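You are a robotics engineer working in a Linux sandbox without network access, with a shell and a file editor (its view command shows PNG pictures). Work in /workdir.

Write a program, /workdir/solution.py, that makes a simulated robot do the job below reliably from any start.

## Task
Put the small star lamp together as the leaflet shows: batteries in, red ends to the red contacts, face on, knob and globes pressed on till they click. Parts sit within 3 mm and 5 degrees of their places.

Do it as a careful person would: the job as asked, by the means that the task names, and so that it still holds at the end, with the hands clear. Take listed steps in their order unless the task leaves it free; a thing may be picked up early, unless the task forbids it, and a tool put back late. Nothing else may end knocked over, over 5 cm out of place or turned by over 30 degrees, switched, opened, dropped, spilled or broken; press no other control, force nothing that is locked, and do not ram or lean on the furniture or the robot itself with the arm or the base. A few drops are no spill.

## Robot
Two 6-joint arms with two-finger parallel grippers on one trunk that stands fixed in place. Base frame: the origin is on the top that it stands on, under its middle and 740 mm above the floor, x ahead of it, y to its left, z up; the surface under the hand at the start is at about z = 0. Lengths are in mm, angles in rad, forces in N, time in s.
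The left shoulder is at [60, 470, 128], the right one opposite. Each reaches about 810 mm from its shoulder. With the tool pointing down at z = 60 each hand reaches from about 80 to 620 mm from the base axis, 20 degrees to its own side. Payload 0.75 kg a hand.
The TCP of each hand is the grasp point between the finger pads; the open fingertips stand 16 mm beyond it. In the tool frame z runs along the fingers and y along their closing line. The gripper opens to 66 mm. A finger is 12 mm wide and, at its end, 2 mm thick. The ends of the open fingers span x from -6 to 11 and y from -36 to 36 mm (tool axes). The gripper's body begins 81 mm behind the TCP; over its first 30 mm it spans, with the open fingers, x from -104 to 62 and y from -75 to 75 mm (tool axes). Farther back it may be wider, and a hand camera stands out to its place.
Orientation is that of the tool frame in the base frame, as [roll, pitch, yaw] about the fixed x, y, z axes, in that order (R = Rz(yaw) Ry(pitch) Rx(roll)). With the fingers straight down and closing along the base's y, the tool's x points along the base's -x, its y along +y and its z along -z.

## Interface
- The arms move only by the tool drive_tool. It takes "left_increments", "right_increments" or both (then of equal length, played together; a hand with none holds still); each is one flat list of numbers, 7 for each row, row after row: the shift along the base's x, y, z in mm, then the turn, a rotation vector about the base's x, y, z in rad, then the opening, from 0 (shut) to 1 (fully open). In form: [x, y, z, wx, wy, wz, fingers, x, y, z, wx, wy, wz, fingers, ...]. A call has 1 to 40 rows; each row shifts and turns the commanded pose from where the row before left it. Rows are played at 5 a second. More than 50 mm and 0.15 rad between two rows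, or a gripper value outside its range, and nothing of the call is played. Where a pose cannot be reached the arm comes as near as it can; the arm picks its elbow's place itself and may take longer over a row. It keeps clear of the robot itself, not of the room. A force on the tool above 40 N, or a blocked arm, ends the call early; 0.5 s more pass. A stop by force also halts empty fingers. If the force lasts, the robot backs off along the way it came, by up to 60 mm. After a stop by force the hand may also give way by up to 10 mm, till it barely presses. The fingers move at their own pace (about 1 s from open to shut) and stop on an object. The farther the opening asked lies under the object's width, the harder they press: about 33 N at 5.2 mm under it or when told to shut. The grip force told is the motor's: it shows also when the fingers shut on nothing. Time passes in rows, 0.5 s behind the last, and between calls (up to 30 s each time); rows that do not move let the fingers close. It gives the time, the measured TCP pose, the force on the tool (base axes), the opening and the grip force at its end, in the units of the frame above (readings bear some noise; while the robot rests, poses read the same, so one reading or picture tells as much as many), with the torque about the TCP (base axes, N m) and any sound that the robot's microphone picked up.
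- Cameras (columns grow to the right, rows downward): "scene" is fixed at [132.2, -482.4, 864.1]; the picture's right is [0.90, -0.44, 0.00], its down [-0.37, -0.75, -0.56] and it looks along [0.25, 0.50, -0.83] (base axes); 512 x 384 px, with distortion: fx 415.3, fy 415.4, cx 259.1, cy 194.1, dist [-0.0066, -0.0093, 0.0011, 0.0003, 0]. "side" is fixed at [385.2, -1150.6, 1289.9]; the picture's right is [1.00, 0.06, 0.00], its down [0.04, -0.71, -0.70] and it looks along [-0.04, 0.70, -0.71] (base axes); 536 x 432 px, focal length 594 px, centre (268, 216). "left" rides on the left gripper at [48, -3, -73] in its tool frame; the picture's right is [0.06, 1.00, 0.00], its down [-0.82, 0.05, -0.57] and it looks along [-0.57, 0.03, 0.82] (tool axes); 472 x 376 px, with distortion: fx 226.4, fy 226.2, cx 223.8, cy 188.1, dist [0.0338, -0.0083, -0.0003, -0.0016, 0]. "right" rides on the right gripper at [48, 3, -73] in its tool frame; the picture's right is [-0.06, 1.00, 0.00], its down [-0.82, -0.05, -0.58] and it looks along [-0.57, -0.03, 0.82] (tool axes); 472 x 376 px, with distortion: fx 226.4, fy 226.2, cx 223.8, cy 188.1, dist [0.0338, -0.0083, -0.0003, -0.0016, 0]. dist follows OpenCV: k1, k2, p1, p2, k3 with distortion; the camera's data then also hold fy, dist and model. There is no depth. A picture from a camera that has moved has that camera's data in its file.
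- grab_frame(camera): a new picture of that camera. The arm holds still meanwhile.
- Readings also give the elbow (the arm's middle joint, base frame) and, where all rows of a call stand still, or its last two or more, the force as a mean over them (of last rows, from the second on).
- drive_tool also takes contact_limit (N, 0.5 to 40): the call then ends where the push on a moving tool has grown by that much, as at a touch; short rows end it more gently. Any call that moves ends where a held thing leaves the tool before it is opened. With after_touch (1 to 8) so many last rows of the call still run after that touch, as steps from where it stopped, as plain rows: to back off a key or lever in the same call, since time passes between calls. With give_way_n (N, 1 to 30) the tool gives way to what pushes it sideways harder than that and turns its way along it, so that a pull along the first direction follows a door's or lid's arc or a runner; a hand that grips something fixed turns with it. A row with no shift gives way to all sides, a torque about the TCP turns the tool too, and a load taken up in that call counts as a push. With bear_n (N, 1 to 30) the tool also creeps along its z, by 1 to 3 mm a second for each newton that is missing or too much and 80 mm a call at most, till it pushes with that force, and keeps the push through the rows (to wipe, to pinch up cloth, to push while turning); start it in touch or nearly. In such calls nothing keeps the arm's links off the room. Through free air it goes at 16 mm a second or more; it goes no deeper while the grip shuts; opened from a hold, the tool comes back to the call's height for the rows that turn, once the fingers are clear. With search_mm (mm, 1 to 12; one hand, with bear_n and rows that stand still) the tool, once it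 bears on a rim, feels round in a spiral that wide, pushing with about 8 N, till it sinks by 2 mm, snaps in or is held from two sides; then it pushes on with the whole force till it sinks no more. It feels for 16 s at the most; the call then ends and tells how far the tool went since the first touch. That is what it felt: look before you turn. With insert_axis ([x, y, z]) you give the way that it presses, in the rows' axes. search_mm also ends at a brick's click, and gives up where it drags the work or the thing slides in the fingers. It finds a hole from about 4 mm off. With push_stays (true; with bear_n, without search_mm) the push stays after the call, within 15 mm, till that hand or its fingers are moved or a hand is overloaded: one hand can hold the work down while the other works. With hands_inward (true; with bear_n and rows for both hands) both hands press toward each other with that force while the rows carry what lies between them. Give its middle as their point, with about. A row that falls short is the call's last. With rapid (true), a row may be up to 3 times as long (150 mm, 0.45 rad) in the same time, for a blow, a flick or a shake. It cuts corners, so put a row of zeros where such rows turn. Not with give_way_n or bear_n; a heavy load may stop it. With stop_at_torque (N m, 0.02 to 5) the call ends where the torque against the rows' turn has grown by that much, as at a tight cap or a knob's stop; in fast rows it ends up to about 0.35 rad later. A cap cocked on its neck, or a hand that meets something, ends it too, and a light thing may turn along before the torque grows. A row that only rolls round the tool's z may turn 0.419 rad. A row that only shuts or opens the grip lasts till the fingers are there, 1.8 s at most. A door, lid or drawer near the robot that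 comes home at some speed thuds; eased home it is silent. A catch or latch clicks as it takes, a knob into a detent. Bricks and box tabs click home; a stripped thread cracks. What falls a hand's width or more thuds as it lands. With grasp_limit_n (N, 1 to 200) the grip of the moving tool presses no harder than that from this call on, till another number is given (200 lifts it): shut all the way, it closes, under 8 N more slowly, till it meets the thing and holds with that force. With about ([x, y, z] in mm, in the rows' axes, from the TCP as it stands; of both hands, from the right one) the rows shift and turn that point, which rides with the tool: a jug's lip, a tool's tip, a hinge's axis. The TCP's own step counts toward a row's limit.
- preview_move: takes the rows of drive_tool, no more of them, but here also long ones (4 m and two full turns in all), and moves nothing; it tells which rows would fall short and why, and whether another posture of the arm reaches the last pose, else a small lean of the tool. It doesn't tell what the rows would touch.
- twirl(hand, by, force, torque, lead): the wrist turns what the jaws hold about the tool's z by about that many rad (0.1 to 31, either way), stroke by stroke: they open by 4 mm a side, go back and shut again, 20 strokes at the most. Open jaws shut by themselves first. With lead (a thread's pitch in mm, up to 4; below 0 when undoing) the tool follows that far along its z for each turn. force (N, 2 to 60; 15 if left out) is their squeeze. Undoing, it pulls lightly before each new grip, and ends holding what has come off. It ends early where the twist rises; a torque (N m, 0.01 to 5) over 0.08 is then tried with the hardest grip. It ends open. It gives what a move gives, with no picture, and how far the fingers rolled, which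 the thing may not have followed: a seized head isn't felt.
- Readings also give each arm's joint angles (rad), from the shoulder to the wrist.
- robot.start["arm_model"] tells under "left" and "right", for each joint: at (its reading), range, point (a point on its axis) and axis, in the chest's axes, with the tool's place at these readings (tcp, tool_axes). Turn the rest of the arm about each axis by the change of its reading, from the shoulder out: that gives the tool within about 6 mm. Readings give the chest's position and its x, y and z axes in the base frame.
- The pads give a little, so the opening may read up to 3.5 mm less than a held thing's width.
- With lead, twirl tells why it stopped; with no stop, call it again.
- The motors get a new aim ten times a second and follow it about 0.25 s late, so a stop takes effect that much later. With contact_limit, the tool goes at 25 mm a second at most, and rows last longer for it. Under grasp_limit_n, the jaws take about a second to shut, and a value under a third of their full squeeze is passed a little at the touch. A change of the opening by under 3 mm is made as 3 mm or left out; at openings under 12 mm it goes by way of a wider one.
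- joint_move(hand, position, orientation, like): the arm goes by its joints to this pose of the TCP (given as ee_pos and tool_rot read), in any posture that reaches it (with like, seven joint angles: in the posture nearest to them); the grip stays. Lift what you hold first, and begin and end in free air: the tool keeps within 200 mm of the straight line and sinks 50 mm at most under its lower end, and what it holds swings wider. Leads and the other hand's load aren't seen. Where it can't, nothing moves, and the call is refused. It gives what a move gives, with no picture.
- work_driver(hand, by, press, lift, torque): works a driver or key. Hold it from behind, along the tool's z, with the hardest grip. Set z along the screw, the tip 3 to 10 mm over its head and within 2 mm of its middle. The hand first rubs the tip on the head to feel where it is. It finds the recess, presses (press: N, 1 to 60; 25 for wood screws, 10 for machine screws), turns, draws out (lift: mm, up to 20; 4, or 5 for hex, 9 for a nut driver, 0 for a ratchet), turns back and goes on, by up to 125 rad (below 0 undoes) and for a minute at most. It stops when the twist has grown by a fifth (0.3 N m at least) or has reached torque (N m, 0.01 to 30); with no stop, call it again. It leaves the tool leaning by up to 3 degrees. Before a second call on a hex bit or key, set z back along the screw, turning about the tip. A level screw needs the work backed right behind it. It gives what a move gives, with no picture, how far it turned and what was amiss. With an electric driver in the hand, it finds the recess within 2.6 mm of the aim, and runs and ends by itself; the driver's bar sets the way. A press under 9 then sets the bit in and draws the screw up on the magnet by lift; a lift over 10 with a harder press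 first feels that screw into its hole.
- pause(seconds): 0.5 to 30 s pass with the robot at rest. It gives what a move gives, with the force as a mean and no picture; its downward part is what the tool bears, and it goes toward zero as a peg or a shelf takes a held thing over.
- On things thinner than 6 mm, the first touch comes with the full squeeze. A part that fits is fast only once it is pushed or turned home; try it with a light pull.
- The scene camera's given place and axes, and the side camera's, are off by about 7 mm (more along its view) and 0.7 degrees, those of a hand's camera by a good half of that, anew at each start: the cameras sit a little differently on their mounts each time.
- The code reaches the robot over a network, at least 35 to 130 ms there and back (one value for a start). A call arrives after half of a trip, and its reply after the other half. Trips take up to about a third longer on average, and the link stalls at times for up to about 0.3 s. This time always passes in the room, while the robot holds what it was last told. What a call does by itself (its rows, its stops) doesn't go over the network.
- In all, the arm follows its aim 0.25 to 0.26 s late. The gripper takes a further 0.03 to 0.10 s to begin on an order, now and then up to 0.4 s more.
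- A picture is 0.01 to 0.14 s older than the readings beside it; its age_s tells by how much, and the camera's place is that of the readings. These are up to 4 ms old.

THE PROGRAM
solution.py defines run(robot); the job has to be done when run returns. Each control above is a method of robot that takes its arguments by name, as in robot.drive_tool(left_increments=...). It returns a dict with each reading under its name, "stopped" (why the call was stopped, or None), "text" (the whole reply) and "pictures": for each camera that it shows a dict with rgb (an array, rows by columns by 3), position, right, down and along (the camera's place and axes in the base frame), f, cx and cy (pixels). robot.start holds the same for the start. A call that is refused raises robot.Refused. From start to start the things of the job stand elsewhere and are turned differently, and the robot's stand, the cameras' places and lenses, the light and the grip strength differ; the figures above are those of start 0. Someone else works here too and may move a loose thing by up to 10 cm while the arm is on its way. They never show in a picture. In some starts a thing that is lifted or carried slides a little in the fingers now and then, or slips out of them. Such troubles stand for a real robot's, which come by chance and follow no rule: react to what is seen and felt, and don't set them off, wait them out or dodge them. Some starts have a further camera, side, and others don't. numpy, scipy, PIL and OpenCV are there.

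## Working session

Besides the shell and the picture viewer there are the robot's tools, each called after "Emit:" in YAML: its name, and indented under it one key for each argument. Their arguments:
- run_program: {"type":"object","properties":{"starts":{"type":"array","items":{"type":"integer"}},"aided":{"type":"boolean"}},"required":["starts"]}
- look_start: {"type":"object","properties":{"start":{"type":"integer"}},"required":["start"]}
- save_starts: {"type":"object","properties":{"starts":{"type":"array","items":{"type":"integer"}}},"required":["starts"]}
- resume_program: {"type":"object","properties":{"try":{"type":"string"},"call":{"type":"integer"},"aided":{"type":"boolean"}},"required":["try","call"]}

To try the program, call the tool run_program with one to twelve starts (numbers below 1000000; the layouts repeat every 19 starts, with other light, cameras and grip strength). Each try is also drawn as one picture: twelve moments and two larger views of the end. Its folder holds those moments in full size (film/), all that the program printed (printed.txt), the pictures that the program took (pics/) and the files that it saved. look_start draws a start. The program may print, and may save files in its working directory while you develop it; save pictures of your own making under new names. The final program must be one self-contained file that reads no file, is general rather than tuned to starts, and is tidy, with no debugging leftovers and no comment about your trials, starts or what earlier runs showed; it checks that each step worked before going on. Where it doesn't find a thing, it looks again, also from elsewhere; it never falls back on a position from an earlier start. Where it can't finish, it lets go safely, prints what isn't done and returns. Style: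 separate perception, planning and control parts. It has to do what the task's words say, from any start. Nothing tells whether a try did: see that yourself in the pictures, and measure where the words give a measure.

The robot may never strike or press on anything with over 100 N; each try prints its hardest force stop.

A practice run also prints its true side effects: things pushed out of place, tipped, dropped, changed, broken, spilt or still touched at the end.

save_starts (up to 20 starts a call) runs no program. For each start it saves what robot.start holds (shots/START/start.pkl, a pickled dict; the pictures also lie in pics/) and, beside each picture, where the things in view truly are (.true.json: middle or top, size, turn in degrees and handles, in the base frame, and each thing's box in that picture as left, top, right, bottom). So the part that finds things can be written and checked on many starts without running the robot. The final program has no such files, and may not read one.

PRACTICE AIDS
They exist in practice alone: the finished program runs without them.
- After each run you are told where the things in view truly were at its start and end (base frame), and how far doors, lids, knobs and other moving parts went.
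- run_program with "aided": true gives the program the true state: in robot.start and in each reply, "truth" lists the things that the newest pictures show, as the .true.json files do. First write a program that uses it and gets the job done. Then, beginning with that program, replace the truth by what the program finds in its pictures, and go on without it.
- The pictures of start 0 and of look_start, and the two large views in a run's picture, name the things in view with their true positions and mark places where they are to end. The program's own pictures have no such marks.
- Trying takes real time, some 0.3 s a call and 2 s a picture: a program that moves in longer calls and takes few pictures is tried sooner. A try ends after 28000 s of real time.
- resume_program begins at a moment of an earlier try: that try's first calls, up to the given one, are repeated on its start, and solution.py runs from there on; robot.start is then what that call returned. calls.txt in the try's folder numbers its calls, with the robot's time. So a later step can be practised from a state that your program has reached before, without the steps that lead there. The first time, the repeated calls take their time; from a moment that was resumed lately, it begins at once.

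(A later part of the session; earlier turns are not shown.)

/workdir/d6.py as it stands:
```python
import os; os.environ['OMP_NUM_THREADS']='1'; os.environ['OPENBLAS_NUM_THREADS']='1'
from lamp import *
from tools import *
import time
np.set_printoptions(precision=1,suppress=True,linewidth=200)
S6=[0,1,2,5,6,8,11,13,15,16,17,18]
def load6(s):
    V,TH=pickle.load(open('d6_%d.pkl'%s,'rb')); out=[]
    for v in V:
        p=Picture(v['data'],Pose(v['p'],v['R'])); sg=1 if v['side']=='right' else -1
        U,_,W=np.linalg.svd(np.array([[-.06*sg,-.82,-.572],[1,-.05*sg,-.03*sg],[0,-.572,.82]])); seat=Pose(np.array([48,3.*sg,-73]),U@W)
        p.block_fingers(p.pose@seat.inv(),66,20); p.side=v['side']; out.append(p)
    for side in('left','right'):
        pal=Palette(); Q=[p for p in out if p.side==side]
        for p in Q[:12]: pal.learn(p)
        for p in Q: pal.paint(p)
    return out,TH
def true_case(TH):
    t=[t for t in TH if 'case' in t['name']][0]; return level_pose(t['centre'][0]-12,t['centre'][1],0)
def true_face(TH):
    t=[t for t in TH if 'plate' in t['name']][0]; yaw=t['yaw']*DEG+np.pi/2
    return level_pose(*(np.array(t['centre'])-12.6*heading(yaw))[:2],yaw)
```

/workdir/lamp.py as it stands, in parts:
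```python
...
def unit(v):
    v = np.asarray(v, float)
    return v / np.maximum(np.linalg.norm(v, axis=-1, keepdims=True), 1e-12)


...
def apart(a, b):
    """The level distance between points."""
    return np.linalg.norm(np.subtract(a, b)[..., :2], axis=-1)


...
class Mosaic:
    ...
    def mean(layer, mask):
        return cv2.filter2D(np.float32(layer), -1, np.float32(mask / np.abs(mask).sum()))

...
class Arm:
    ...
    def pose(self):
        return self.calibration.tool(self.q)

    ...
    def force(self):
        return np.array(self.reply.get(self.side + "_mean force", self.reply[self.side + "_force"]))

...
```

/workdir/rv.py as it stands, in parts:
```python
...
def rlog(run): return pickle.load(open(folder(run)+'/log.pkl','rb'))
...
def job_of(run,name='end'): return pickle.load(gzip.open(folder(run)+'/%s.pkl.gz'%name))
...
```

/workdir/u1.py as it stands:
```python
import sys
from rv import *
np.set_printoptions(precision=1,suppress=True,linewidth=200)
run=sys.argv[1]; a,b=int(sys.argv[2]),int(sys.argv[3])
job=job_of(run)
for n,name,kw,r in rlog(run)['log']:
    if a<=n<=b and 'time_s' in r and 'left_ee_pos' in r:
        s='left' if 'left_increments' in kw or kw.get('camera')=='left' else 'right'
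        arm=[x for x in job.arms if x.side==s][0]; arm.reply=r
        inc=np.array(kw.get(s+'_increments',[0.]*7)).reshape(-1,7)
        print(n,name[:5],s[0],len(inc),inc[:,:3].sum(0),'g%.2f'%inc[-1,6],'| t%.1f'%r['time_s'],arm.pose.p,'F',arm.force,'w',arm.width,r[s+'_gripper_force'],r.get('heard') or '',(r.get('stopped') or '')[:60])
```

```bash
cd /workdir; awk '$1>=540 && $1<=600' runs/019_start34/trace.txt | cut -c1-200; python3 u1.py 019_start34 575 587; python3 rv.py 019_start34 566 570 574 579 581 583; grep -n "^ *[0-9]* " runs/019_start35/calls.txt | sed -n 270,280p | cut -c1-200; python3 - <<'E'
from rv import *
for n,name,kw,r in rlog('019_start35')['log']:
    if 272<n<277: print(n,name,r['text'][:900])
for n,name,kw,r in rlog('019_start38')['log']:
    if 194<n<198: print(n,name,r['text'][:600])
E
```

```text
540   settle [0.4 0.  0. ] [-0.1 -0.2  0.3]
544 MOVE g(100,-89,13.9 L 1.00) right 135/42 o42 c2.5 -> put [100.  -90.   20.2] -45/35 c12.2
546   track g(100,-90,13.9 L 0.51) [-0.2 -0.2  0. ]
548   measure g(100,-90,13.9 L 0.51) [ 0.2 -0.1  0. ]
550   measure g(100,-90,13.9 L 0.50) [ 0. -0.  0.]
551   settle [-0.1  0.7  0.7] [-0.1  0.3  0. ]
552   fingers 0 26.2
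553   hand tight [ 4.6 -0.1 10.2] [-0.5 -0.1  0.5] [-0. -0. -0.] 0.94
553   hand loose [ 4.5 -0.1 10.4] [-0.1 -0.   0.2] [-0. -0.  0.] 0.94
556   hand loose [ 4.9 -0.   9.8] [ 0.4  0.  -0.5] [-0. -0.  0.] 1.00
558   settle [-0.5 -0.  -0.2] [ 0.  -0.1  0.3]
562 MOVE g(99,-90,20.2 1.00) right -14/7 o44 c0.2 -> SEAT [368.   21.6  71.2] -148/7 c1.1
564   track g(99,-89,20.2 0.50) [-0.2  0.4  0. ]
566   measure g(99,-89,20.2 0.49) [ 0.1 -0.   0. ]
568   measure g(99,-89,20.2 0.44) [ 0.2 -0.1  0. ]
572   settle [-0.   0.4  0.2] [ 0.1 -0.   0. ]
573   fingers 0 26.2
574   hand tight [ 2.8 -0.1 10.9] [-0.3 -0.1 -0.1] [ 0. -0.  0.] 0.50
574   hand loose [ 3.3 -0.   9.7] [ 0.2 -0.  -1.3] [-0. -0. -0.] 1.00
579   hand loose [ 3.3 -0.   9.4] [ 0.  -0.  -0.4] [ 0. -0.  0.] 1.00
579   lamp [-0.8 -0.9 -0.1] 0.6 0.68 117
579   lamp [-0.8 -0.9 -0.1] 0.6 0.71 117
581   hand loose [ 3.4 -0.   9.3] [ 0.1 -0.  -0.4] [ 0. -0.  0.] 1.00
581   lamp [ 0.2  0.3 -0.2] 0.0 0.63 110
581   lamp [ 0.1  0.3 -0.2] 0.0 0.65 110
587   settle [-0.2  0.  -1.3] [-0.2  0.1  0.2]
595   ! drive_tool stopped in row 4 (right hand): the force on the tool passed its limit at 40 N (the readings are from after the stop); the commanded pose is now the measured one None 
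595 >> the right arm was stopped: stopped in row 4 (right hand): the force on the tool passed its limit at 40 N (the readings are from after the stop); the commanded pose is now the measured one
575 drive r 3 [ 0.2 -1.4 45.4] g0.00 | t877.6 [104.9 -91.5  75.6] F [-0.8  0.2 -3.4] w 26.2 24.6  
576 drive r 18 [ 68.6 -75.6 164.5] g0.00 | t881.8 [ 170.5 -157.9  241.1] F [-0.9  0.9 -3.3] w 26.2 24.3  
577 drive r 21 [ 193.7  177.7 -103.1] g0.00 | t886.6 [363.3  18.  135.5] F [-5.6 -9.1 -2.5] w 26.2 24.2  
578 drive r 3 [0.3 0.5 1. ] g0.00 | t887.8 [363.7  18.3 136.4] F [-5.9 -9.9 -2.6] w 26.2 23.8  
580 drive r 4 [ -4.3   3.1 -35.9] g0.00 | t889.4 [365.1  20.8 105.7] F [-0.1 -0.7  1.3] w 26.2 23.6  
582 drive r 3 [-1.3 -0.5  4.8] g0.00 | t890.9 [362.8  19.7  95.4] F [ 4.4  7.8 -0.6] w 26.2 23.3  
583 drive r 4 [  2.3   1.4 -13.8] g0.00 | t892.3 [364.6  18.9  93.6] F [-3.9 -7.1 -1.2] w 26.2 23.8  
584 drive r 4 [-1.5  0.8 -0.2] g0.00 | t893.6 [364.2  20.2  93.6] F [-0.9 -2.8  0.3] w 26.2 24.5  
585 drive r 4 [-1.8 -3.2 12.1] g0.00 | t895.0 [362.3  19.1  93.4] F [ 4.5  6.7 -0.5] w 26.2 23.5  
586 drive r 4 [1.7 0.3 0.4] g0.00 | t896.4 [363.3  20.2  93.7] F [ 3.5  6.2 -0.7] w 26.2 23.7  
587 drive r 4 [  0.6   1.  -12.5] g0.00 | t897.8 [363.1  19.4  92.3] F [-5.1 -9.1 -1.6] w 26.2 23.8  
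270:270 467.9 s drive_tool
271:271 469.3 s drive_tool
272:272 469.3 s grab_frame
273:273 470.9 s drive_tool
274:274 472.2 s drive_tool
275:275 474.3 s drive_tool
276:276 475.7 s drive_tool
277:277 478.4 s drive_tool
278:278 478.4 s grab_frame
279:279 479.9 s drive_tool
280:280 481.5 s drive_tool
273 drive_tool time_s: 470.9
left_ee_pos: [130.6, -128.1, 77.6]
left_tool_rot: [3.047, 0.758, 0.449]
left_force: [-1.1, 1.7, -1.9]
left_moment: [-0.05, -0.03, -0.01]
left_gripper_width: 26.2
left_gripper_force: 24.7
left_joint angles: [1.229, 0.827, 0.0, 0.962, 0.784, 1.246, -1.649]
left_elbow: [146.9, 224.1, 287.1]
right_ee_pos: [332.2, -430.8, 245.3]
right_tool_rot: [3.112, 0.033, 3.095]
right_force: [-0.1, 1.0, -0.6]
right_moment: [0.0, 0.03, 0.04]
right_gripper_width: 66.1
right_gripper_force: 0.3
right_joint angles: [0.126, -0.302, 0.0, 1.829, 0.024, 1.576, 0.171]
right_elbow: [27.9, -474.1, 432.0]
left joints allow a turn about the tool's z of: [1.396, -4.712]
chest position: [0.0, 0.2, 128.1]
chest axes: [[1.0, 0.0, 0.0], [0.0, 1.0, 0.0], [0.0, 0.0, 1.0]]
274 drive_tool time_s: 472.2
left_ee_pos: [130.1, -128.2, 179.8]
left_tool_rot: [3.04, 0.764, 0.438]
left_force: [1.1, -0.3, -2.3]
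left_moment: [-0.05, 0.03, -0.04]
left_gripper_width: 26.2
left_gripper_force: 25.0
left_joint angles: [1.229, 0.791, 0.0, 0.693, 0.747, 1.468, -1.442]
left_elbow: [146.1, 230.1, 297.0]
right_ee_pos: [332.2, -430.8, 245.3]
right_tool_rot: [3.112, 0.033, 3.095]
right_force: [0.4, 0.2, 0.0]
right_moment: [0.01, -0.01, 0.02]
right_gripper_width: 66.1
right_gripper_force: 0.1
right_joint angles: [0.126, -0.302, 0.0, 1.829, 0.024, 1.576, 0.171]
right_elbow: [27.9, -474.1, 432.0]
left joints allow a turn about the tool's z of: [1.571, -4.363]
chest position: [0.0, 0.2, 128.1]
chest axes: [[1.0, 0.0, 0.0], [0.0, 1.0, 0.0], [0.0, 0.0, 1.0]]
275 drive_tool time_s: 474.3
left_ee_pos: [82.9, -8.7, 124.9]
left_tool_rot: [2.995, 0.024, 0.145]
left_force: [1.1, -7.6, 0.2]
left_moment: [0.04, 0.07, 0.07]
left_gripper_width: 26.2
left_gripper_force: 24.5
left_joint angles: [1.518, 0.346, 0.0, 1.452, 0.01, 1.196, -1.48]
left_elbow: [67.9, 313.1, 390.0]
left hand out of reach, approached as far as the arm can: row 8 (row 8: the arm would meet the robot's body; short by 17.0 mm and 0.105 rad)
right_ee_pos: [332.2, -430.8, 245.3]
right_tool_rot: [3.112, 0.033, 3.095]
right_force: [-0.3, 0.2, 0.0]
right_moment: [-0.01, 0.02, 0.0]
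right_gripper_width: 66.1
right_gripper_force: 0.0
right_joint angles: [0.126, -0.302, 0.0, 1.829, 0.024, 1.576, 0.171]
right_elbow: [27.9, -474.1, 432.0]
left joints allow a turn about the tool's z of: [1.571, -4.538]
chest position: [0.0, 0.2, 128.1]
chest axes: [[1.0, 0.0, 0.0], [0.0, 1.0, 0.0], [0.0, 0.0, 1.0]]
276 drive_tool time_s: 475.7
left_ee_pos: [83.2, -7.8, 153.3]
left_tool_rot: [3.0, 0.023, 0.143]
left_force: [0.1, -0.4, -3.3]
left_mean force: [0.28, -0.67, -2.62]
left_moment: [-0.02, 0.07, 0.09]
left_gripper_width: 26.2
left_gripper_force: 25.3
left_joint angles: [1.518, 0.326, 0.0, 1.384, 0.009, 1.288, -1.48]
left_elbow: [67.9, 317.1, 393.1]
right_ee_pos: [332.2, -430.8, 245.3]
right_tool_rot: [3.112, 0.033, 3.095]
right_force: [-0.6, -1.3, 0.1]
right_mean force: [-0.08, -0.02, 0.08]
right_moment: [0.01, 0.03, 0.0]
right_gripper_width: 66.1
right_gripper_force: 0.1
right_joint angles: [0.126, -0.302, 0.0, 1.829, 0.024, 1.576, 0.171]
right_elbow: [27.9, -474.1, 432.0]
left joints allow a turn about the tool's z of: [1.571, -4.538]
chest position: [0.0, 0.2, 128.1]
chest axes: [[1.0, 0.0, 0.0], [0.0, 1.0, 0.0], [0.0, 0.0, 1.0]]
195 drive_tool time_s: 362.6
left_ee_pos: [338.2, 246.1, 75.7]
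left_tool_rot: [-3.093, 0.178, 2.492]
left_force: [0.1, 0.0, 0.4]
left_moment: [0.03, 0.03, 0.01]
left_gripper_width: 0.0
left_gripper_force: 22.6
left_joint angles: [0.649, 0.017, 0.0, 2.096, 0.066, 0.852, -0.044]
left_elbow: [112.1, 431.0, 427.0]
right_ee_pos: [319.8, -435.5, 239.8]
right_tool_rot: [-3.126, -0.04, -3.102]
right_force: [0.7, 1.0, 0.8]
right_moment: [0.03, 0.05, 0.0]
right_gripper_width: 24.1
right_gripper_force: 0.0
right_joint angles: [0.141, -0.291, 0.0, 1.84, -0.01, 1.637, 0.099]
right_elbow: [31.1, -474.0, 432.0]
left joints
196 drive_tool time_s: 364.4
left_ee_pos: [338.0, 245.9, 75.7]
left_tool_rot: [-3.091, 0.178, 2.494]
left_force: [0.2, -1.3, 0.4]
left_mean force: [-0.05, -0.31, 0.4]
left_moment: [0.0, 0.03, 0.03]
left_gripper_width: 40.0
left_gripper_force: 0.1
left_joint angles: [0.649, 0.017, 0.0, 2.096, 0.068, 0.852, -0.044]
left_elbow: [112.1, 431.0, 427.0]
right_ee_pos: [319.8, -435.5, 239.7]
right_tool_rot: [-3.126, -0.042, -3.101]
right_force: [0.8, -0.3, 0.3]
right_mean force: [1.18, 0.19, 1.13]
right_moment: [-0.03, 0.11, 0.02]
right_gripper_width: 24.1
right_gripper_force: 0.1
right_joint angles: [0.141, -0.291, 
197 drive_tool time_s: 365.8
left_ee_pos: [331.8, 250.5, 97.8]
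left_tool_rot: [-3.089, 0.16, 2.491]
left_force: [0.0, 0.0, -2.5]
left_mean force: [-0.43, -0.48, -2.96]
left_moment: [-0.07, -0.03, 0.03]
left_gripper_width: 40.0
left_gripper_force: 0.0
left_joint angles: [0.649, -0.033, 0.0, 2.07, 0.066, 0.946, -0.042]
left_elbow: [100.1, 439.9, 430.0]
right_ee_pos: [319.7, -435.5, 239.7]
right_tool_rot: [-3.126, -0.042, -3.101]
right_force: [0.9, -0.4, 1.0]
right_mean force: [1.23, 0.42, 0.66]
right_moment: [-0.05, 0.09, 0.01]
right_gripper_width: 24.1
right_gripper_force: 0.0
right_joint angles: [0.141, -0.2
```

View /workdir/v/a.png

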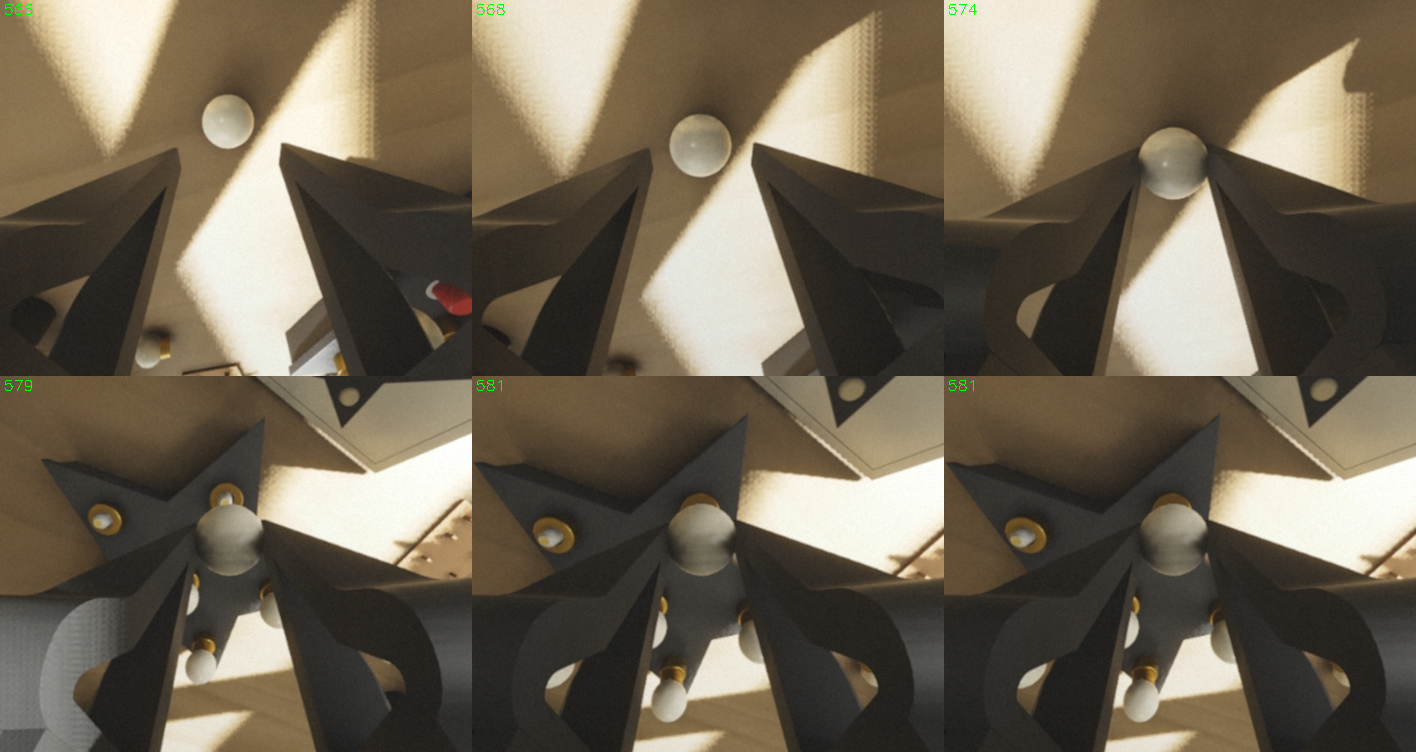

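```bash
cd /workdir; cat > u3.py <<'E'
import sys
from rv import *
np.set_printoptions(precision=1,suppress=True,linewidth=200)
rows=[]
for f in sorted(glob.glob('/workdir/runs/0*/trace.txt')):
    run=f.split('/')[-2]
    if not any(run.startswith(a) for a in sys.argv[1:]): continue
    try: job=job_of(run); log={n:(name,kw,r) for n,name,kw,r in rlog(run)['log']}
    except Exception as e: continue
    kind=None
    for l in open(f):
        w=l.split()
        if w[1]=='MOVE': kind=w[2][0]; side='left' if ' left ' in l else 'right'
        if w[1]=='settle': n0=int(w[0])+1
        if w[1]=='press' and kind!='f':
            n1=int(w[0]); arm=[x for x in job.arms if x.side==side][0]; P=[];Fz=[]
            for n in range(n0-1,n1):
                if log[n][0]!='drive_tool': continue
                arm.reply=log[n][2]; P.append(arm.pose.p); Fz.append(arm.force[2])
            if len(P)<3: continue
            P=np.array(P); rad=unit((P[0]-arm.kin.shoulder)*[1,1,0]); d=(P-P[0])[1:]
            rows.append((np.hypot(*d[-1,:2]),'%s %d %s %s R%d rad %s tan %s F %s %s'%(run[:11],n1,kind,side[0],apart(P[0],arm.kin.shoulder),d@rad,np.cross(rad,d)[:,2],np.round(Fz[2:]),w[-1]),kind,d@rad))
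for k in 'bkg':
    D=np.array([r[0] for r in rows if r[2]==k]); print(k,len(D),np.percentile(D,[50,75,90,97,100]), 'mean radial',np.mean([r[3][-1] for r in rows if r[2]==k]))
for r in sorted([r for r in rows if r[2]=='g'],key=lambda r:-r[0])[:14]: print(r[1])
print()
for r in [r for r in rows if r[1].endswith('False')]: print(r[1])
E
python3 u3.py 018 019
```

```text
b 27 [1.7 2.6 3.7 4.7 4.8] mean radial -1.371399087586393
k 14 [1.7 2.1 2.6 2.9 3.1] mean radial -0.8114834564256367
g 90 [1.  1.5 1.9 3.  7.6] mean radial -0.14128342156277768
019_start35 797 g l R420 rad [ 0.2  0.  -0.8 -2.6 -2.5 -2.1 -2.4 -7.5] tan [1.8 1.7 4.4 3.2 3.1 2.3 2.  1. ] F [16. 20. 16. 20. 23. 25. 23.] True
019_start33 589 g l R512 rad [3.4 3.4 3.8] tan [-0.  -0.  -0.1] F [13. 20.] False
018_start25 302 g r R502 rad [2.5 2.6 2.6 2.6 2.6 2.6] tan [2.1 2.3 2.2 2.2 2.2 2.1] F [13. 18. 22. 27. 35.] False
018_start25 498 g r R543 rad [ 0.4 -1.  -2.5 -2.5 -3.4 -2.6] tan [1.3 0.5 0.3 0.5 1.2 0.9] F [ 1.  3. 10. 14. 19.] True
018_start30 632 g r R441 rad [ 0.3 -1.2 -3.2 -1.8] tan [-0.3 -1.6 -1.6 -1.5] F [ 8. 14. 18.] True
019_start34 276 g r R495 rad [1.3 1.4 1.6] tan [-1.7 -1.5 -1.4] F [ 7. 16.] True
019_start38 470 g r R462 rad [-1.6 -2.1 -2.1 -1.8] tan [1.  1.1 1.1 1. ] F [ 7. 13. 17.] True
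018_start28 644 g l R407 rad [-0.4 -0.9 -1.  -1.1 -1.1] tan [1.7 1.8 1.8 1.8 1.8] F [ 7. 13. 17. 20.] True
018_start31 298 g r R507 rad [ 0.7 -0.  -0.2  0.1] tan [1.5 1.7 1.8 2.1] F [ 9. 16. 18.] True
019_start34 511 g r R556 rad [-0.4 -0.5 -0.7 -0.6] tan [1.3 1.6 1.8 1.8] F [10. 15. 20.] True
018_start28 717 g l R424 rad [-0.2 -1.3 -1.3 -1.4 -1.7] tan [0.2 0.4 0.4 0.5 0.7] F [ 5. 13. 16. 20.] True
018_start32 501 g r R543 rad [ 0.1 -0.9 -0.9 -0.9 -1. ] tan [0.9 0.8 1.  1.3 1.5] F [ 4.  5. 10. 16.] True
019_start37 309 g l R505 rad [-0.8 -1.8 -1.9 -1.7] tan [0.2 0.8 0.7 0.3] F [ 7. 13. 17.] True
019_start37 540 g r R457 rad [1.6 1.2 1.2 1.5] tan [-0.2 -0.7 -0.7 -0.8] F [ 6. 14. 17.] True

018_start23 263 k r R485 rad [1.8 2.3 2.2] tan [ 0.   0.1 -0.3] F [15. 19.] False
018_start25 290 g r R505 rad [0.6 0.5 0.6] tan [-0.1 -0.2 -0.2] F [16. 25.] False
018_start25 302 g r R502 rad [2.5 2.6 2.6 2.6 2.6 2.6] tan [2.1 2.3 2.2 2.2 2.2 2.1] F [13. 18. 22. 27. 35.] False
018_start25 359 g r R514 rad [0.7 0.8 1.1] tan [0.7 0.7 0.6] F [16. 21.] False
018_start25 367 g r R513 rad [0.1 0.1 0.4] tan [ 0.  0. -0.] F [16. 23.] False
018_start25 485 g r R543 rad [ 0.1  0.1  0.1  0.  -0.   0. ] tan [-1.3 -1.4 -1.4 -1.5 -1.5 -1.5] F [ 7. 17. 19. 26. 31.] False
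018_start30 414 g r R510 rad [-0.3 -0.2 -0.1] tan [0.6 0.9 0.8] F [15. 22.] False
018_start30 423 g r R510 rad [0.9 1.  0.9] tan [-0.6 -0.2  0. ] F [16. 20.] False
018_start30 623 g r R443 rad [-0.3 -1.  -0.8 -0.8 -1.1 -1.2 -1.1] tan [ 0.2 -0.6 -0.5 -0.5 -0.3 -0.1  0.1] F [ 9. 16. 20. 23. 27. 31.] False
018_start30 713 g r R507 rad [-0.4 -0.5 -0.4] tan [-0.1  0.4  0.7] F [17. 24.] False
018_start30 723 g r R507 rad [-0.2 -0.2 -0.1] tan [-0.3 -0.1  0.3] F [15. 24.] False
018_start30 733 g r R506 rad [0.7 0.9 1.1] tan [0.5 0.8 1.1] F [18. 26.] False
019_start33 589 g l R512 rad [3.4 3.4 3.8] tan [-0.  -0.  -0.1] F [13. 20.] False
```

```bash
cd /workdir; cat src/e_find.py
```

```text
# ======================================================================
# Perception: finding the things
# ======================================================================

RED, BLUE, BRASS, WHITE, GREY, WOOD = range(6)      # the layers of a picture's paint
LEAST_SCORE, SURE_SCORE = 0.1, 0.23                 # of a find that counts at all, and of a sure one
CLEAR_OUTLINE = 0.35                                # enough to tell that a part is still in its place
ROUGH_SPREAD = np.array([15, 15, 15, 0.08, 0.08, 0.08])
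WORKSPACE = np.array([[-70.0, -620, 0], [700, 620, 0]])


class Palette:
    """Learns the table's hue at each brightness for one camera, and tells colours against it.

    A layer of paint is 1 where a pixel has that colour, -1 where it hasn't, and 0 where glare
    has washed all colour out.
    """

    def __init__(self):
        self.samples = np.zeros((0, 3))

    @staticmethod
    def _on_table(picture, image):
        pixels = picture.project(ground_grid((30, -500), (600, 560), 8))
        return sample(image, pixels[picture.open_at(pixels)])

    def learn(self, picture):
        if len(self.samples) < 80000:
            self.samples = np.vstack([self.samples, self._on_table(picture, picture.hues())])

    def _table_hues(self, brightness):
        warmth, level = self.samples[:, 0] - self.samples[:, 1], self.samples[:, 2]
        wood = self.samples[(level > 5.2) | (warmth > 0.5 * np.percentile(warmth, 80))]
        bins = {level: wood[np.abs(wood[:, 2] - level) < 0.06, :2] for level in np.arange(3.9, 5.6, 0.06)}
        bins = {level: np.median(hues, 0) for level, hues in bins.items() if len(hues) > 20}
        return [np.interp(brightness, list(bins), hues) for hues in np.transpose(list(bins.values()))]

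    def paint(self, picture):
        hues = picture.hues()
        level = hues[..., 2]
        redder, bluer = np.moveaxis(hues[..., :2], -1, 0) - self._table_hues(level)
        gain = np.interp(level, [5.05, 5.33, 5.49, 5.57], [1, 0.75, 0.4, 0.25])
        cooler = bluer - redder
        wood = (cooler < 0.11) & (np.abs(redder - 0.01) < 0.11) & (bluer > -0.22)
        seen = self._on_table(picture, np.float32(np.dstack([level, wood])))
        seen = seen[seen[:, 1] > 0.9, 0]
        shade = min(np.percentile(seen, 30), 5.0) if len(seen) > 50 else 4.8
        layers = np.dstack([ramp((redder + 0.62 * bluer) / gain, 0.12, 0.3) * (redder > 0.03),
                            ramp(cooler / np.interp(level, [4.4, 4.9, 5.3, 5.5], [0.6, 0.4, 0.18, 0.1]), 1, 1.4),
                            ramp(-bluer / gain, 0.1, 0.28) * (bluer < -0.06),
                            ramp(level - shade, 0.05, 0.25) * (np.abs(redder) < 0.2) * (np.abs(bluer - 0.05) < 0.3),
                            ramp(cooler / gain, 0.1, 0.25) * (cooler / gain < 0.9),
                            wood])
        picture.paint = np.uint8(127.5 + 127 * (layers - (1 - layers) * ramp(level, 5.5, 5.3)[..., None]))


def view_worth(picture, points):
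    """How good a picture is for these points: near, from above and unblocked."""
    sight = picture.pose.p - points
    distance = np.linalg.norm(sight, axis=-1)
    return picture.sees(points) * np.clip(sight[..., 2] / distance, 0, 1) ** 4 * (250 / distance) ** 2


def best_views(pictures, point, radius, count=4):
    around = circles(point, radius, 6)[0]
    worths = [np.mean(view_worth(picture, around)) * picture.sees(around).mean() ** 2 for picture in pictures]
    return [pictures[k] for k in np.argsort(worths)[::-1][:count] if worths[k] > 0.02 or len(pictures) == 1]


class Mosaic:
    """The pictures' paint and edge directions, laid on a level plane and averaged."""

    def __init__(self, pictures, low, high, z, cell=1.5):
        self.cell, self.points = cell, ground_grid(low, high, cell, z)
        size = self.points.shape[:2]
        total, paint, edges = np.full(size, 0.02), np.zeros((*size, 6), np.float32), np.zeros(size, np.complex64)
        for picture in pictures:
            rows, columns = np.nonzero(view_worth(picture, self.points[::8, ::8]) > 0.04)
            if len(rows) == 0:
                continue
            window = tuple(slice(max(8 * line.min() - 8, 0), 8 * line.max() + 8) for line in (rows, columns))
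            pixels = picture.project(self.points[window])
            worth = cv2.erode(np.float32(view_worth(picture, self.points[window])), np.ones((3, 3)))
            hues = sample(picture.hues(), pixels)
            slope = (cv2.Sobel(hues, -1, 0, 1) + 1j * cv2.Sobel(hues, -1, 1, 0)) * np.float32([0.09, 0.09, 0.125])
            doubled = np.sum(slope ** 2, -1)
            edges[window] += worth * doubled / (np.abs(doubled) + 0.03 ** 2)
            paint[window] += worth[..., None] * picture.paint_at(pixels)
            total[window] += worth
        self.paint, self.edges = np.moveaxis(paint / total[..., None], -1, 0), edges / total

    def patch(self, reach, yaw=0.0):
        """The cells round a point, in axes that are turned by yaw."""
        half = int(reach / self.cell + 1) * self.cell
        return ground_grid((-half, -half), (half + 0.1, half + 0.1), self.cell) @ spin(2, yaw)

    @staticmethod
    def mean(layer, mask):
        return cv2.filter2D(np.float32(layer), -1, np.float32(mask / np.abs(mask).sum()))

    def match(self, outline):
        """How well the edges round each cell follow an outline, given by its normals' doubled angles."""
        outline = np.complex64(outline / np.abs(outline).sum())
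        return sum(cv2.filter2D(np.float32(part(self.edges)), -1, part(outline).copy()) for part in (np.real, np.imag))

    def outline(self, beyond, width):
        """The same for an outline that is given by the distance beyond it over a patch."""
        slope = np.gradient(beyond)
        return self.match(np.exp(2j * np.arctan2(slope[1], slope[0]) - np.square(beyond / width)))

    def peaks(self, scores, least, spacing, most):
        """The places and layers of the highest values in a stack of scores, and not too many in one place."""
        scores, found = np.array(scores), []
        best = scores.max(0)
        while len(found) < most and best.max() > least:
            i, j = np.unravel_index(best.argmax(), best.shape)
            found.append((self.points[i, j], scores[:, i, j].argmax()))
            distance = apart(self.points, self.points[i, j])
            best[distance < spacing] = -np.inf
            best[distance < 3 * spacing] *= 0.7
        return found


def colour_share(pictures, pose, skin, layer, ball=0.0):
    """How far the skin (points and normals) shows in this colour, from 0 to 1; a ball may hide it."""
    points, normals, values = pose(skin[0]), skin[1] @ pose.R.T, [np.zeros(0)]
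    for picture in pictures:
        sight, inward = unit(picture.pose.p - points), pose.p - points
        hidden = (np.sum(inward * sight, 1) > 0) & (np.linalg.norm(np.cross(inward, sight), axis=1) < ball)
        shown = picture.sees(points) & (np.sum(sight * normals, 1) > 0.3) & ~hidden
        values.append(picture.paint_at(picture.project(points[shown]))[:, layer])
    values = np.concatenate(values)
    return np.maximum(values, 0).sum() / (np.abs(values).sum() + 0.05 * len(values) + 1)


def drum_skin(radius, heights, axes=np.eye(3), lid=None):
    points = circles(np.outer(heights, Z), radius, 18)[0]
    normals = unit(points * [1, 1, 0])
    if lid is not None:
        top = np.vstack([circles(lid * Z, radius * share, 9)[0] for share in (0.3, 0.7)])
        points, normals = np.vstack([points, top]), np.vstack([normals, np.tile(Z, (len(top), 1))])
    return points @ axes.T, normals @ axes.T


BLUE_SKIN = drum_skin(BATTERY_RADIUS, np.arange(-22, 10, 5), spin(1, np.pi / 2))
RED_SKIN = drum_skin(BATTERY_RADIUS, (15, 18.5, 22), spin(1, np.pi / 2))
KNOB_SKIN = drum_skin(KNOB_RADIUS, (-4, 0, 4), lid=KNOB_HALF)
KNOB_HALO = circles(np.outer((-5, 5), Z), 17, 12)[0], np.tile(Z, (24, 1))
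CAP_SKIN = drum_skin(CAP_RADIUS, (-13, -15.5, -18))
BALL_SKIN = (lambda ways: (BALL_RADIUS * ways, ways))(unit(drum_skin(1, (-0.3, 0.3, 1, 3))[0]))


def judge_battery(pictures, pose):
    return min(colour_share(pictures, pose, BLUE_SKIN, BLUE), colour_share(pictures, pose, RED_SKIN, RED))


def judge_knob(pictures, pose):
    return colour_share(pictures, pose, KNOB_SKIN, RED) * (1 - colour_share(pictures, pose, KNOB_HALO, RED))


def stray_brass(picture, pose):
    """How clearly, from 0 to 1, a cap shows beside a globe's ball where by this pose there is none."""
    sight = unit(pose.p - picture.pose.p)
    ring = pose.p + np.stack([circles(0 * Z, radius, 36)[0] for radius in (15.3, 16.8, 18.3)]) @ righting(Z, sight).T
    aside = np.linalg.norm(np.cross(ring - pose(-16 * Z), sight), axis=-1) > CAP_RADIUS + 5
    paint = picture.paint_at(picture.project(ring)).clip(0)
    brass = paint[..., BRASS] * (1 - paint[..., WHITE]) * aside * picture.sees(ring)      # glare has a yellow fringe
    return ndimage.uniform_filter1d(brass.mean(0), 4, mode="wrap").max()


def judge_globe(pictures, pose):
    """By the ball's white and height, and by the cap: it has to show where the ball doesn't hide it, and only there."""
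    in_view = max(ramp(unit(picture.pose.p - pose.p) @ pose.R[:, 2], 0.85, 0.55) for picture in pictures)
    brass = colour_share(pictures, pose, CAP_SKIN, BRASS, BALL_RADIUS + 1)
    bare = ramp(np.mean([stray_brass(picture, pose) for picture in pictures]), 0.5, 0.15)
    height = align(pictures, ball_shape, pose, [6, 6, 6, 1e-3, 1e-3, 1e-3], (6,)).pose.p[2]
    return (colour_share(pictures, pose, BALL_SKIN, WHITE) * ramp(abs(height - pose.p[2]), 5.5, 3)
            * (0.7 + in_view * (0.7 * brass - 0.4)) * max(bare, in_view * brass))


@dataclass(eq=False)
class Part:
    kind: str
    pose: Pose
    score: float = 1.0      # by its edges and its colours; 1 where a hand has put it
    outline: float = 1.0    # by its edges alone

    @property
    def lying(self):
        return self.kind == "globe" and self.pose.R[2, 2] < 0.8

    @property
    def floor(self):
        """The height of what it rests on."""
        return self.pose.p[2] - (BALL_RADIUS if self.lying else KINDS[self.kind].rest)


def lying_globe(point, cap_bearing):
    return Pose(np.array(point, float), spin(2, cap_bearing) @ spin(1, -GLOBE_TILT))


def own_spread(pose, shifts, turns):
    """A spread for align, from one along the base's axes and one about the thing's own."""
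    return np.r_[np.sqrt(np.square(pose.R.T) @ np.square(shifts)), turns] + 1e-3


def measure(part, pictures, spread=(2.5, 2.5, 1.2), reaches=(6,)):
    """Fits a part that rests about there, and scores it by its edges and colours."""
    kind, pose = part.kind, part.pose
    turns = {"battery": [0, 0.03, 0.1], "face": [0.01, 0.01, 0.04]}.get(kind, [0.15, 0.02, 0] if part.lying else [0] * 3)
    pictures = best_views(pictures, pose.p, 22)
    if not pictures:
        return Part(kind, pose, 0.0, 0.0)
    fit = align(pictures, KINDS[kind].shape, pose, own_spread(pose, spread, turns), reaches)
    judge = {"battery": judge_battery, "knob": judge_knob, "globe": judge_globe}.get(kind)
    likeness = judge(pictures, fit.pose) if judge else ramp(fit.share, 0.4, 0.6)
    outline = fit.strength * ramp(fit.count / len(pictures), 6, 16) * ramp(fit.pose.p[2] - pose.p[2], -4, -1.5)
    found = Part(kind, fit.pose, outline * likeness, outline)
    if found.floor < 2.2:
        found.pose = found.pose.shifted(-found.floor * Z)
    return found


def battery_guesses(pictures, low, high, floor):
    mosaic = Mosaic(pictures, low, high, floor + BATTERY_RADIUS + 3)
    yaws, scores = np.arange(24) * 15 * DEG, []
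    for yaw in yaws:
        x, y, _ = np.moveaxis(mosaic.patch(30, yaw), -1, 0)
        inside, beside = np.abs(y) < 6, np.abs(np.abs(y) - 13) < 3
        blue, red = (mosaic.mean(mosaic.paint[layer], along & inside)
                     - mosaic.mean(np.maximum(mosaic.paint[layer], 0), along & beside)
                     for layer, along in ((BLUE, (x > -24) & (x < 11)), (RED, (x > 13) & (x < 24))))
        scores.append(np.minimum(blue, red) + 0.2 * (blue + red))
    return [level_pose(*p[:2], yaws[k], floor + BATTERY_RADIUS) for p, k in mosaic.peaks(scores, 0.03, 6, 10)]


def knob_guesses(pictures, low, high, floor):
    mosaic = Mosaic(pictures, low, high, floor + KNOB_HALF + 3)
    radius = np.linalg.norm(mosaic.patch(24), axis=-1)
    score = (mosaic.mean(mosaic.paint[RED], radius < 8)
             - 2 * mosaic.mean(np.maximum(mosaic.paint[RED], 0), np.abs(radius - 19) < 3))
    return [level_pose(*p[:2], 0, floor + KNOB_HALF) for p, _ in mosaic.peaks([score], 0.03, 4, 12)]


def globe_guesses(pictures, low, high, floor):
    mosaic = Mosaic(pictures, low, high, floor + BALL_RADIUS)
    beyond = np.linalg.norm(mosaic.patch(19), axis=-1) - BALL_RADIUS
    ball = mosaic.outline(beyond - 0.4, 1.7) + 0.3 * (mosaic.mean(mosaic.paint[WHITE], beyond < -3) - 1)
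    yaws, caps = np.arange(24) * 15 * DEG, []
    for yaw in yaws:
        x, y, _ = np.abs(np.moveaxis(mosaic.patch(24, yaw) - 16 * X, -1, 0))
        outline = np.exp(2j * yaw) * (1.0 * ((np.abs(x - 5) < 1.2) & (y < 7)) - ((x < 4) & (np.abs(y - 9) < 1.2)))
        caps.append(mosaic.mean(mosaic.paint[BRASS], (x < 4) & (y < 8)) + 0.7 * mosaic.match(outline))
    return ([lying_globe(p, yaws[k]) for p, k in mosaic.peaks(ball + 0.4 * np.array(caps), 0.08, 6, 40)]
            + [level_pose(*p[:2], 0, floor + CAP_END) for p, _ in mosaic.peaks([ball], 0.12, 6, 12)])


def star_guesses(mosaic, star):
    yaws, scores = np.arange(-36, 36, 3) * DEG, []
    for yaw in yaws:
        beyond = star_distance(mosaic.patch(150, yaw), star)
        bands = 1.0 * ((beyond < 0) & (beyond > -20)) - ((beyond > 4) & (beyond < 22))
        scores.append(mosaic.mean(mosaic.paint[GREY], bands) + mosaic.outline(beyond, 4))
    return [level_pose(*p[:2], yaws[k]) for p, k in mosaic.peaks(scores, 0.3, 100, 3)]


def find_star(name, pictures, centre, radius, rough=False):
    """The fit of the open case, the loose face or the closed lamp, or None.

    With rough, the thing or the camera may be off by some degrees.
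    """
    star, top, shape, mark, lift = {"case": (CASE_STAR, CASE_TOP - 5, case_shape, holder_shape, 0),
                                    "face": (FACE_STAR, FACE_TOP, face_shape, ring_shape, 0),
                                    "lamp": (FACE_STAR, FACE_TOP, lamp_shape, ring_shape, CASE_TOP)}[name]
    spread, reaches, seeds = (ROUGH_SPREAD, (14, 8, 4), 4) if rough else ([5, 5, 1, 0.003, 0.003, 0.05], (8, 4), 1)
    for guess in star_guesses(Mosaic(pictures, centre - radius - 150, centre + radius + 150, top + lift, 3), star):
        views = best_views(pictures, guess.p, 100, 3)
        fit = max((align(views, shape, guess, spread, reaches, seed) for seed in range(seeds)), key=lambda f: f.share)
        if fit.share > 0.47 and fit.count > 120:
            pose = max((fit.pose @ level_pose(0, 0, k * 72 * DEG) for k in range(5)),
                       key=lambda p: align(views, mark, p.shifted(lift * Z), [0.3] * 3 + [1e-3] * 3).strength)
            return align(views, shape, pose, spread)
    return None


def sight_case(picture, case):
    """The fit of the case in a picture whose camera is known only roughly, or None."""
    for scale, reaches in ((0.4, (14, 8, 4)), (1, (24, 14, 8, 4))):
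        fit = max((align([picture], case_shape, case, scale * ROUGH_SPREAD, reaches, seed) for seed in range(3)),
                  key=lambda fit: fit.share)
        if fit.share > 0.6:
            return fit
    fit = find_star("case", [picture], case.p, 80, rough=True)
    return fit if fit and fit.share > 0.6 and abs(wrap(fit.pose.yaw - case.yaw)) < 0.5 else None


def find_card(pictures, centre, radius):
    """The pose of the batteries' card, which has nearly the table's colour, or None."""
    mosaic = Mosaic(pictures, centre - radius - 50, centre + radius + 50, CARD_HALF[2], 2.5)
    yaws = np.arange(30) * 6 * DEG
    scores = [mosaic.outline(beyond, 2.5) + 0.15 * mosaic.mean(mosaic.paint[WOOD], beyond < 0)
              for beyond in (card_distance(mosaic.patch(60, yaw)) for yaw in yaws)]
    fits = [align(best_views(pictures, p, 45), card_shape, level_pose(*p[:2], yaws[k]), [3, 3, 0.3, 1e-3, 1e-3, 0.06], (6,))
            for p, k in mosaic.peaks(scores, 0.25, 20, 4)]
    fits = [fit for fit in fits if fit.share > 0.65 and fit.count > 90]
    return max(fits, key=lambda fit: fit.share).pose if fits else None


def find_parts(kind, pictures, centre, radius, floor=0.0):
    """The parts of a kind that rest at this height round a point, best first."""
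    if kind == "face":
        fit = find_star(kind, pictures, centre, radius)
        return [Part(kind, fit.pose, fit.strength)] if fit else []
    guesses = {"battery": battery_guesses, "knob": knob_guesses, "globe": globe_guesses}[kind]
    low, high = np.maximum(centre - radius - 30, WORKSPACE[0]), np.minimum(centre + radius + 30, WORKSPACE[1])
    found = [measure(Part(kind, pose), pictures) for pose in guesses(pictures, low, high, floor)
             if apart(pose.p, centre) < radius]
    parts = []
    for part in sorted(found, key=lambda part: -part.score * (1 if part.lying else 0.75)):
        afloat = part.lying and part.floor > floor + CARD_HALF[2] + 1
        if part.score > LEAST_SCORE and not afloat and not any(overlap(part, other) for other in parts):
            parts.append(part)
    return [best_turned(part, pictures) if part.lying else part for part in parts]


def best_turned(globe, pictures):
    """The best fit of a lying globe, among those with its cap a little to either side."""
    others = [Part("globe", lying_globe(globe.pose.p, bearing(-globe.pose.R[:, 2]) + swing)) for swing in (-0.5, 0, 0.5)]
    return max([globe] + [measure(other, pictures) for other in others], key=lambda part: part.score)


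def overlap(one, other):
    """Whether two finds take up the same room, so that only one of them can be true."""
    a, b = (part.pose(KINDS[part.kind].balls[:, :3]) for part in (one, other))
    reach = KINDS[one.kind].balls[:, 3:] + KINDS[other.kind].balls[:, 3]
    return bool((np.linalg.norm(a[:, None] - b, axis=-1) < 0.7 * reach).any())


def red_contact(pictures, case, holder):
    """The direction, in the case's frame, from a battery holder's middle to its red contact."""
    def redness(way):
        plate = case([holder + [x, 26.5 * way, z] for x in (-4, 0, 4) for z in (0, 3, 6)])
        return sum(picture.paint_at(picture.project(plate))[:, RED].mean() for picture in views)

    views = best_views(pictures, case.p, 40, 8)
    return max((-1, 1), key=redness) * Y


def track(part, picture):
    """The part as a close picture shows it near its place, or None."""
    again = measure(part, [picture], (4, 4, 0.3), (14, 8, 5))
    found = [again]
    if part.kind != "face" or again.score < LEAST_SCORE:
        found += find_parts(part.kind, [picture], part.pose.p, 110 if part.kind == "face" else 30, part.floor)
    return max((other for other in found if overlap(other, part) and other.score > LEAST_SCORE),
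               key=lambda other: other.score * (1.25 if other is again else 1),
               default=again if again.outline > CLEAR_OUTLINE and part.score > SURE_SCORE else None)


def without_load(picture, kind, pose):
    """The picture with a held part masked out."""
    picture = picture.moved(picture.pose)
    picture.free = picture.free.copy()
    if kind == "face":
        corners = star_corners(FACE_STAR)
        pieces = [np.vstack([corners[[k - 1, k, k + 1]], -corners[k] / 4]) for k in range(0, 10, 2)]
        pieces = [np.vstack([piece, piece + FACE_TOP * Z]) for piece in pieces]
        pieces += [circles([post + 8 * Z, post + COLLAR_TOP * Z], COLLAR_RADIUS, 10)[0] for post in POSTS]
    else:
        pieces = [np.vstack([ball[:3] + ball[3] * unit(list(itertools.product((-1, 0, 1), repeat=3)))
                             for ball in KINDS[kind].balls])]
    for piece in pieces:
        picture.block(picture.project(pose(piece)), 5)
    return picture


def in_hand(picture, tool, kind, held, loose):
    """Fits a held part. Unless loose, it is taken to be at the height that it was taken at."""
    turns = {"battery": [0, 0.08, 0.08], "face": [0.04, 0.04, 0.04]}.get(kind, [0, 0, 0])
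    spread = own_spread(tool @ held, [2.5, 2.5, 2.5] if loose else [1.5, 1.5, 0.15], turns)
    fit = max((align([picture], KINDS[kind].shape, tool @ held, spread, reaches) for reaches in ((), (6,), (18, 10, 5))),
              key=lambda fit: fit.strength)
    return tool.inv() @ fit.pose, fit.share


def slide_in_hand(picture, tool, kind, seen):
    """The step by which a held part has slid since it was last seen; none while its old outline still fits."""
    now, share = in_hand(picture, tool, kind, seen, loose=True)
    still = align([picture], KINDS[kind].shape, tool @ seen, [0.15] * 3 + [0.002] * 3).share
    step = seen.step_to(now)
    across = np.linalg.norm(np.cross(tool.R @ step[:3], unit(tool(seen.p) - picture.pose.p)))
    return step * (share > max(0.35, 2 * still) and (across > 0.4 or np.linalg.norm(step[3:]) > 0.7 * DEG))
```

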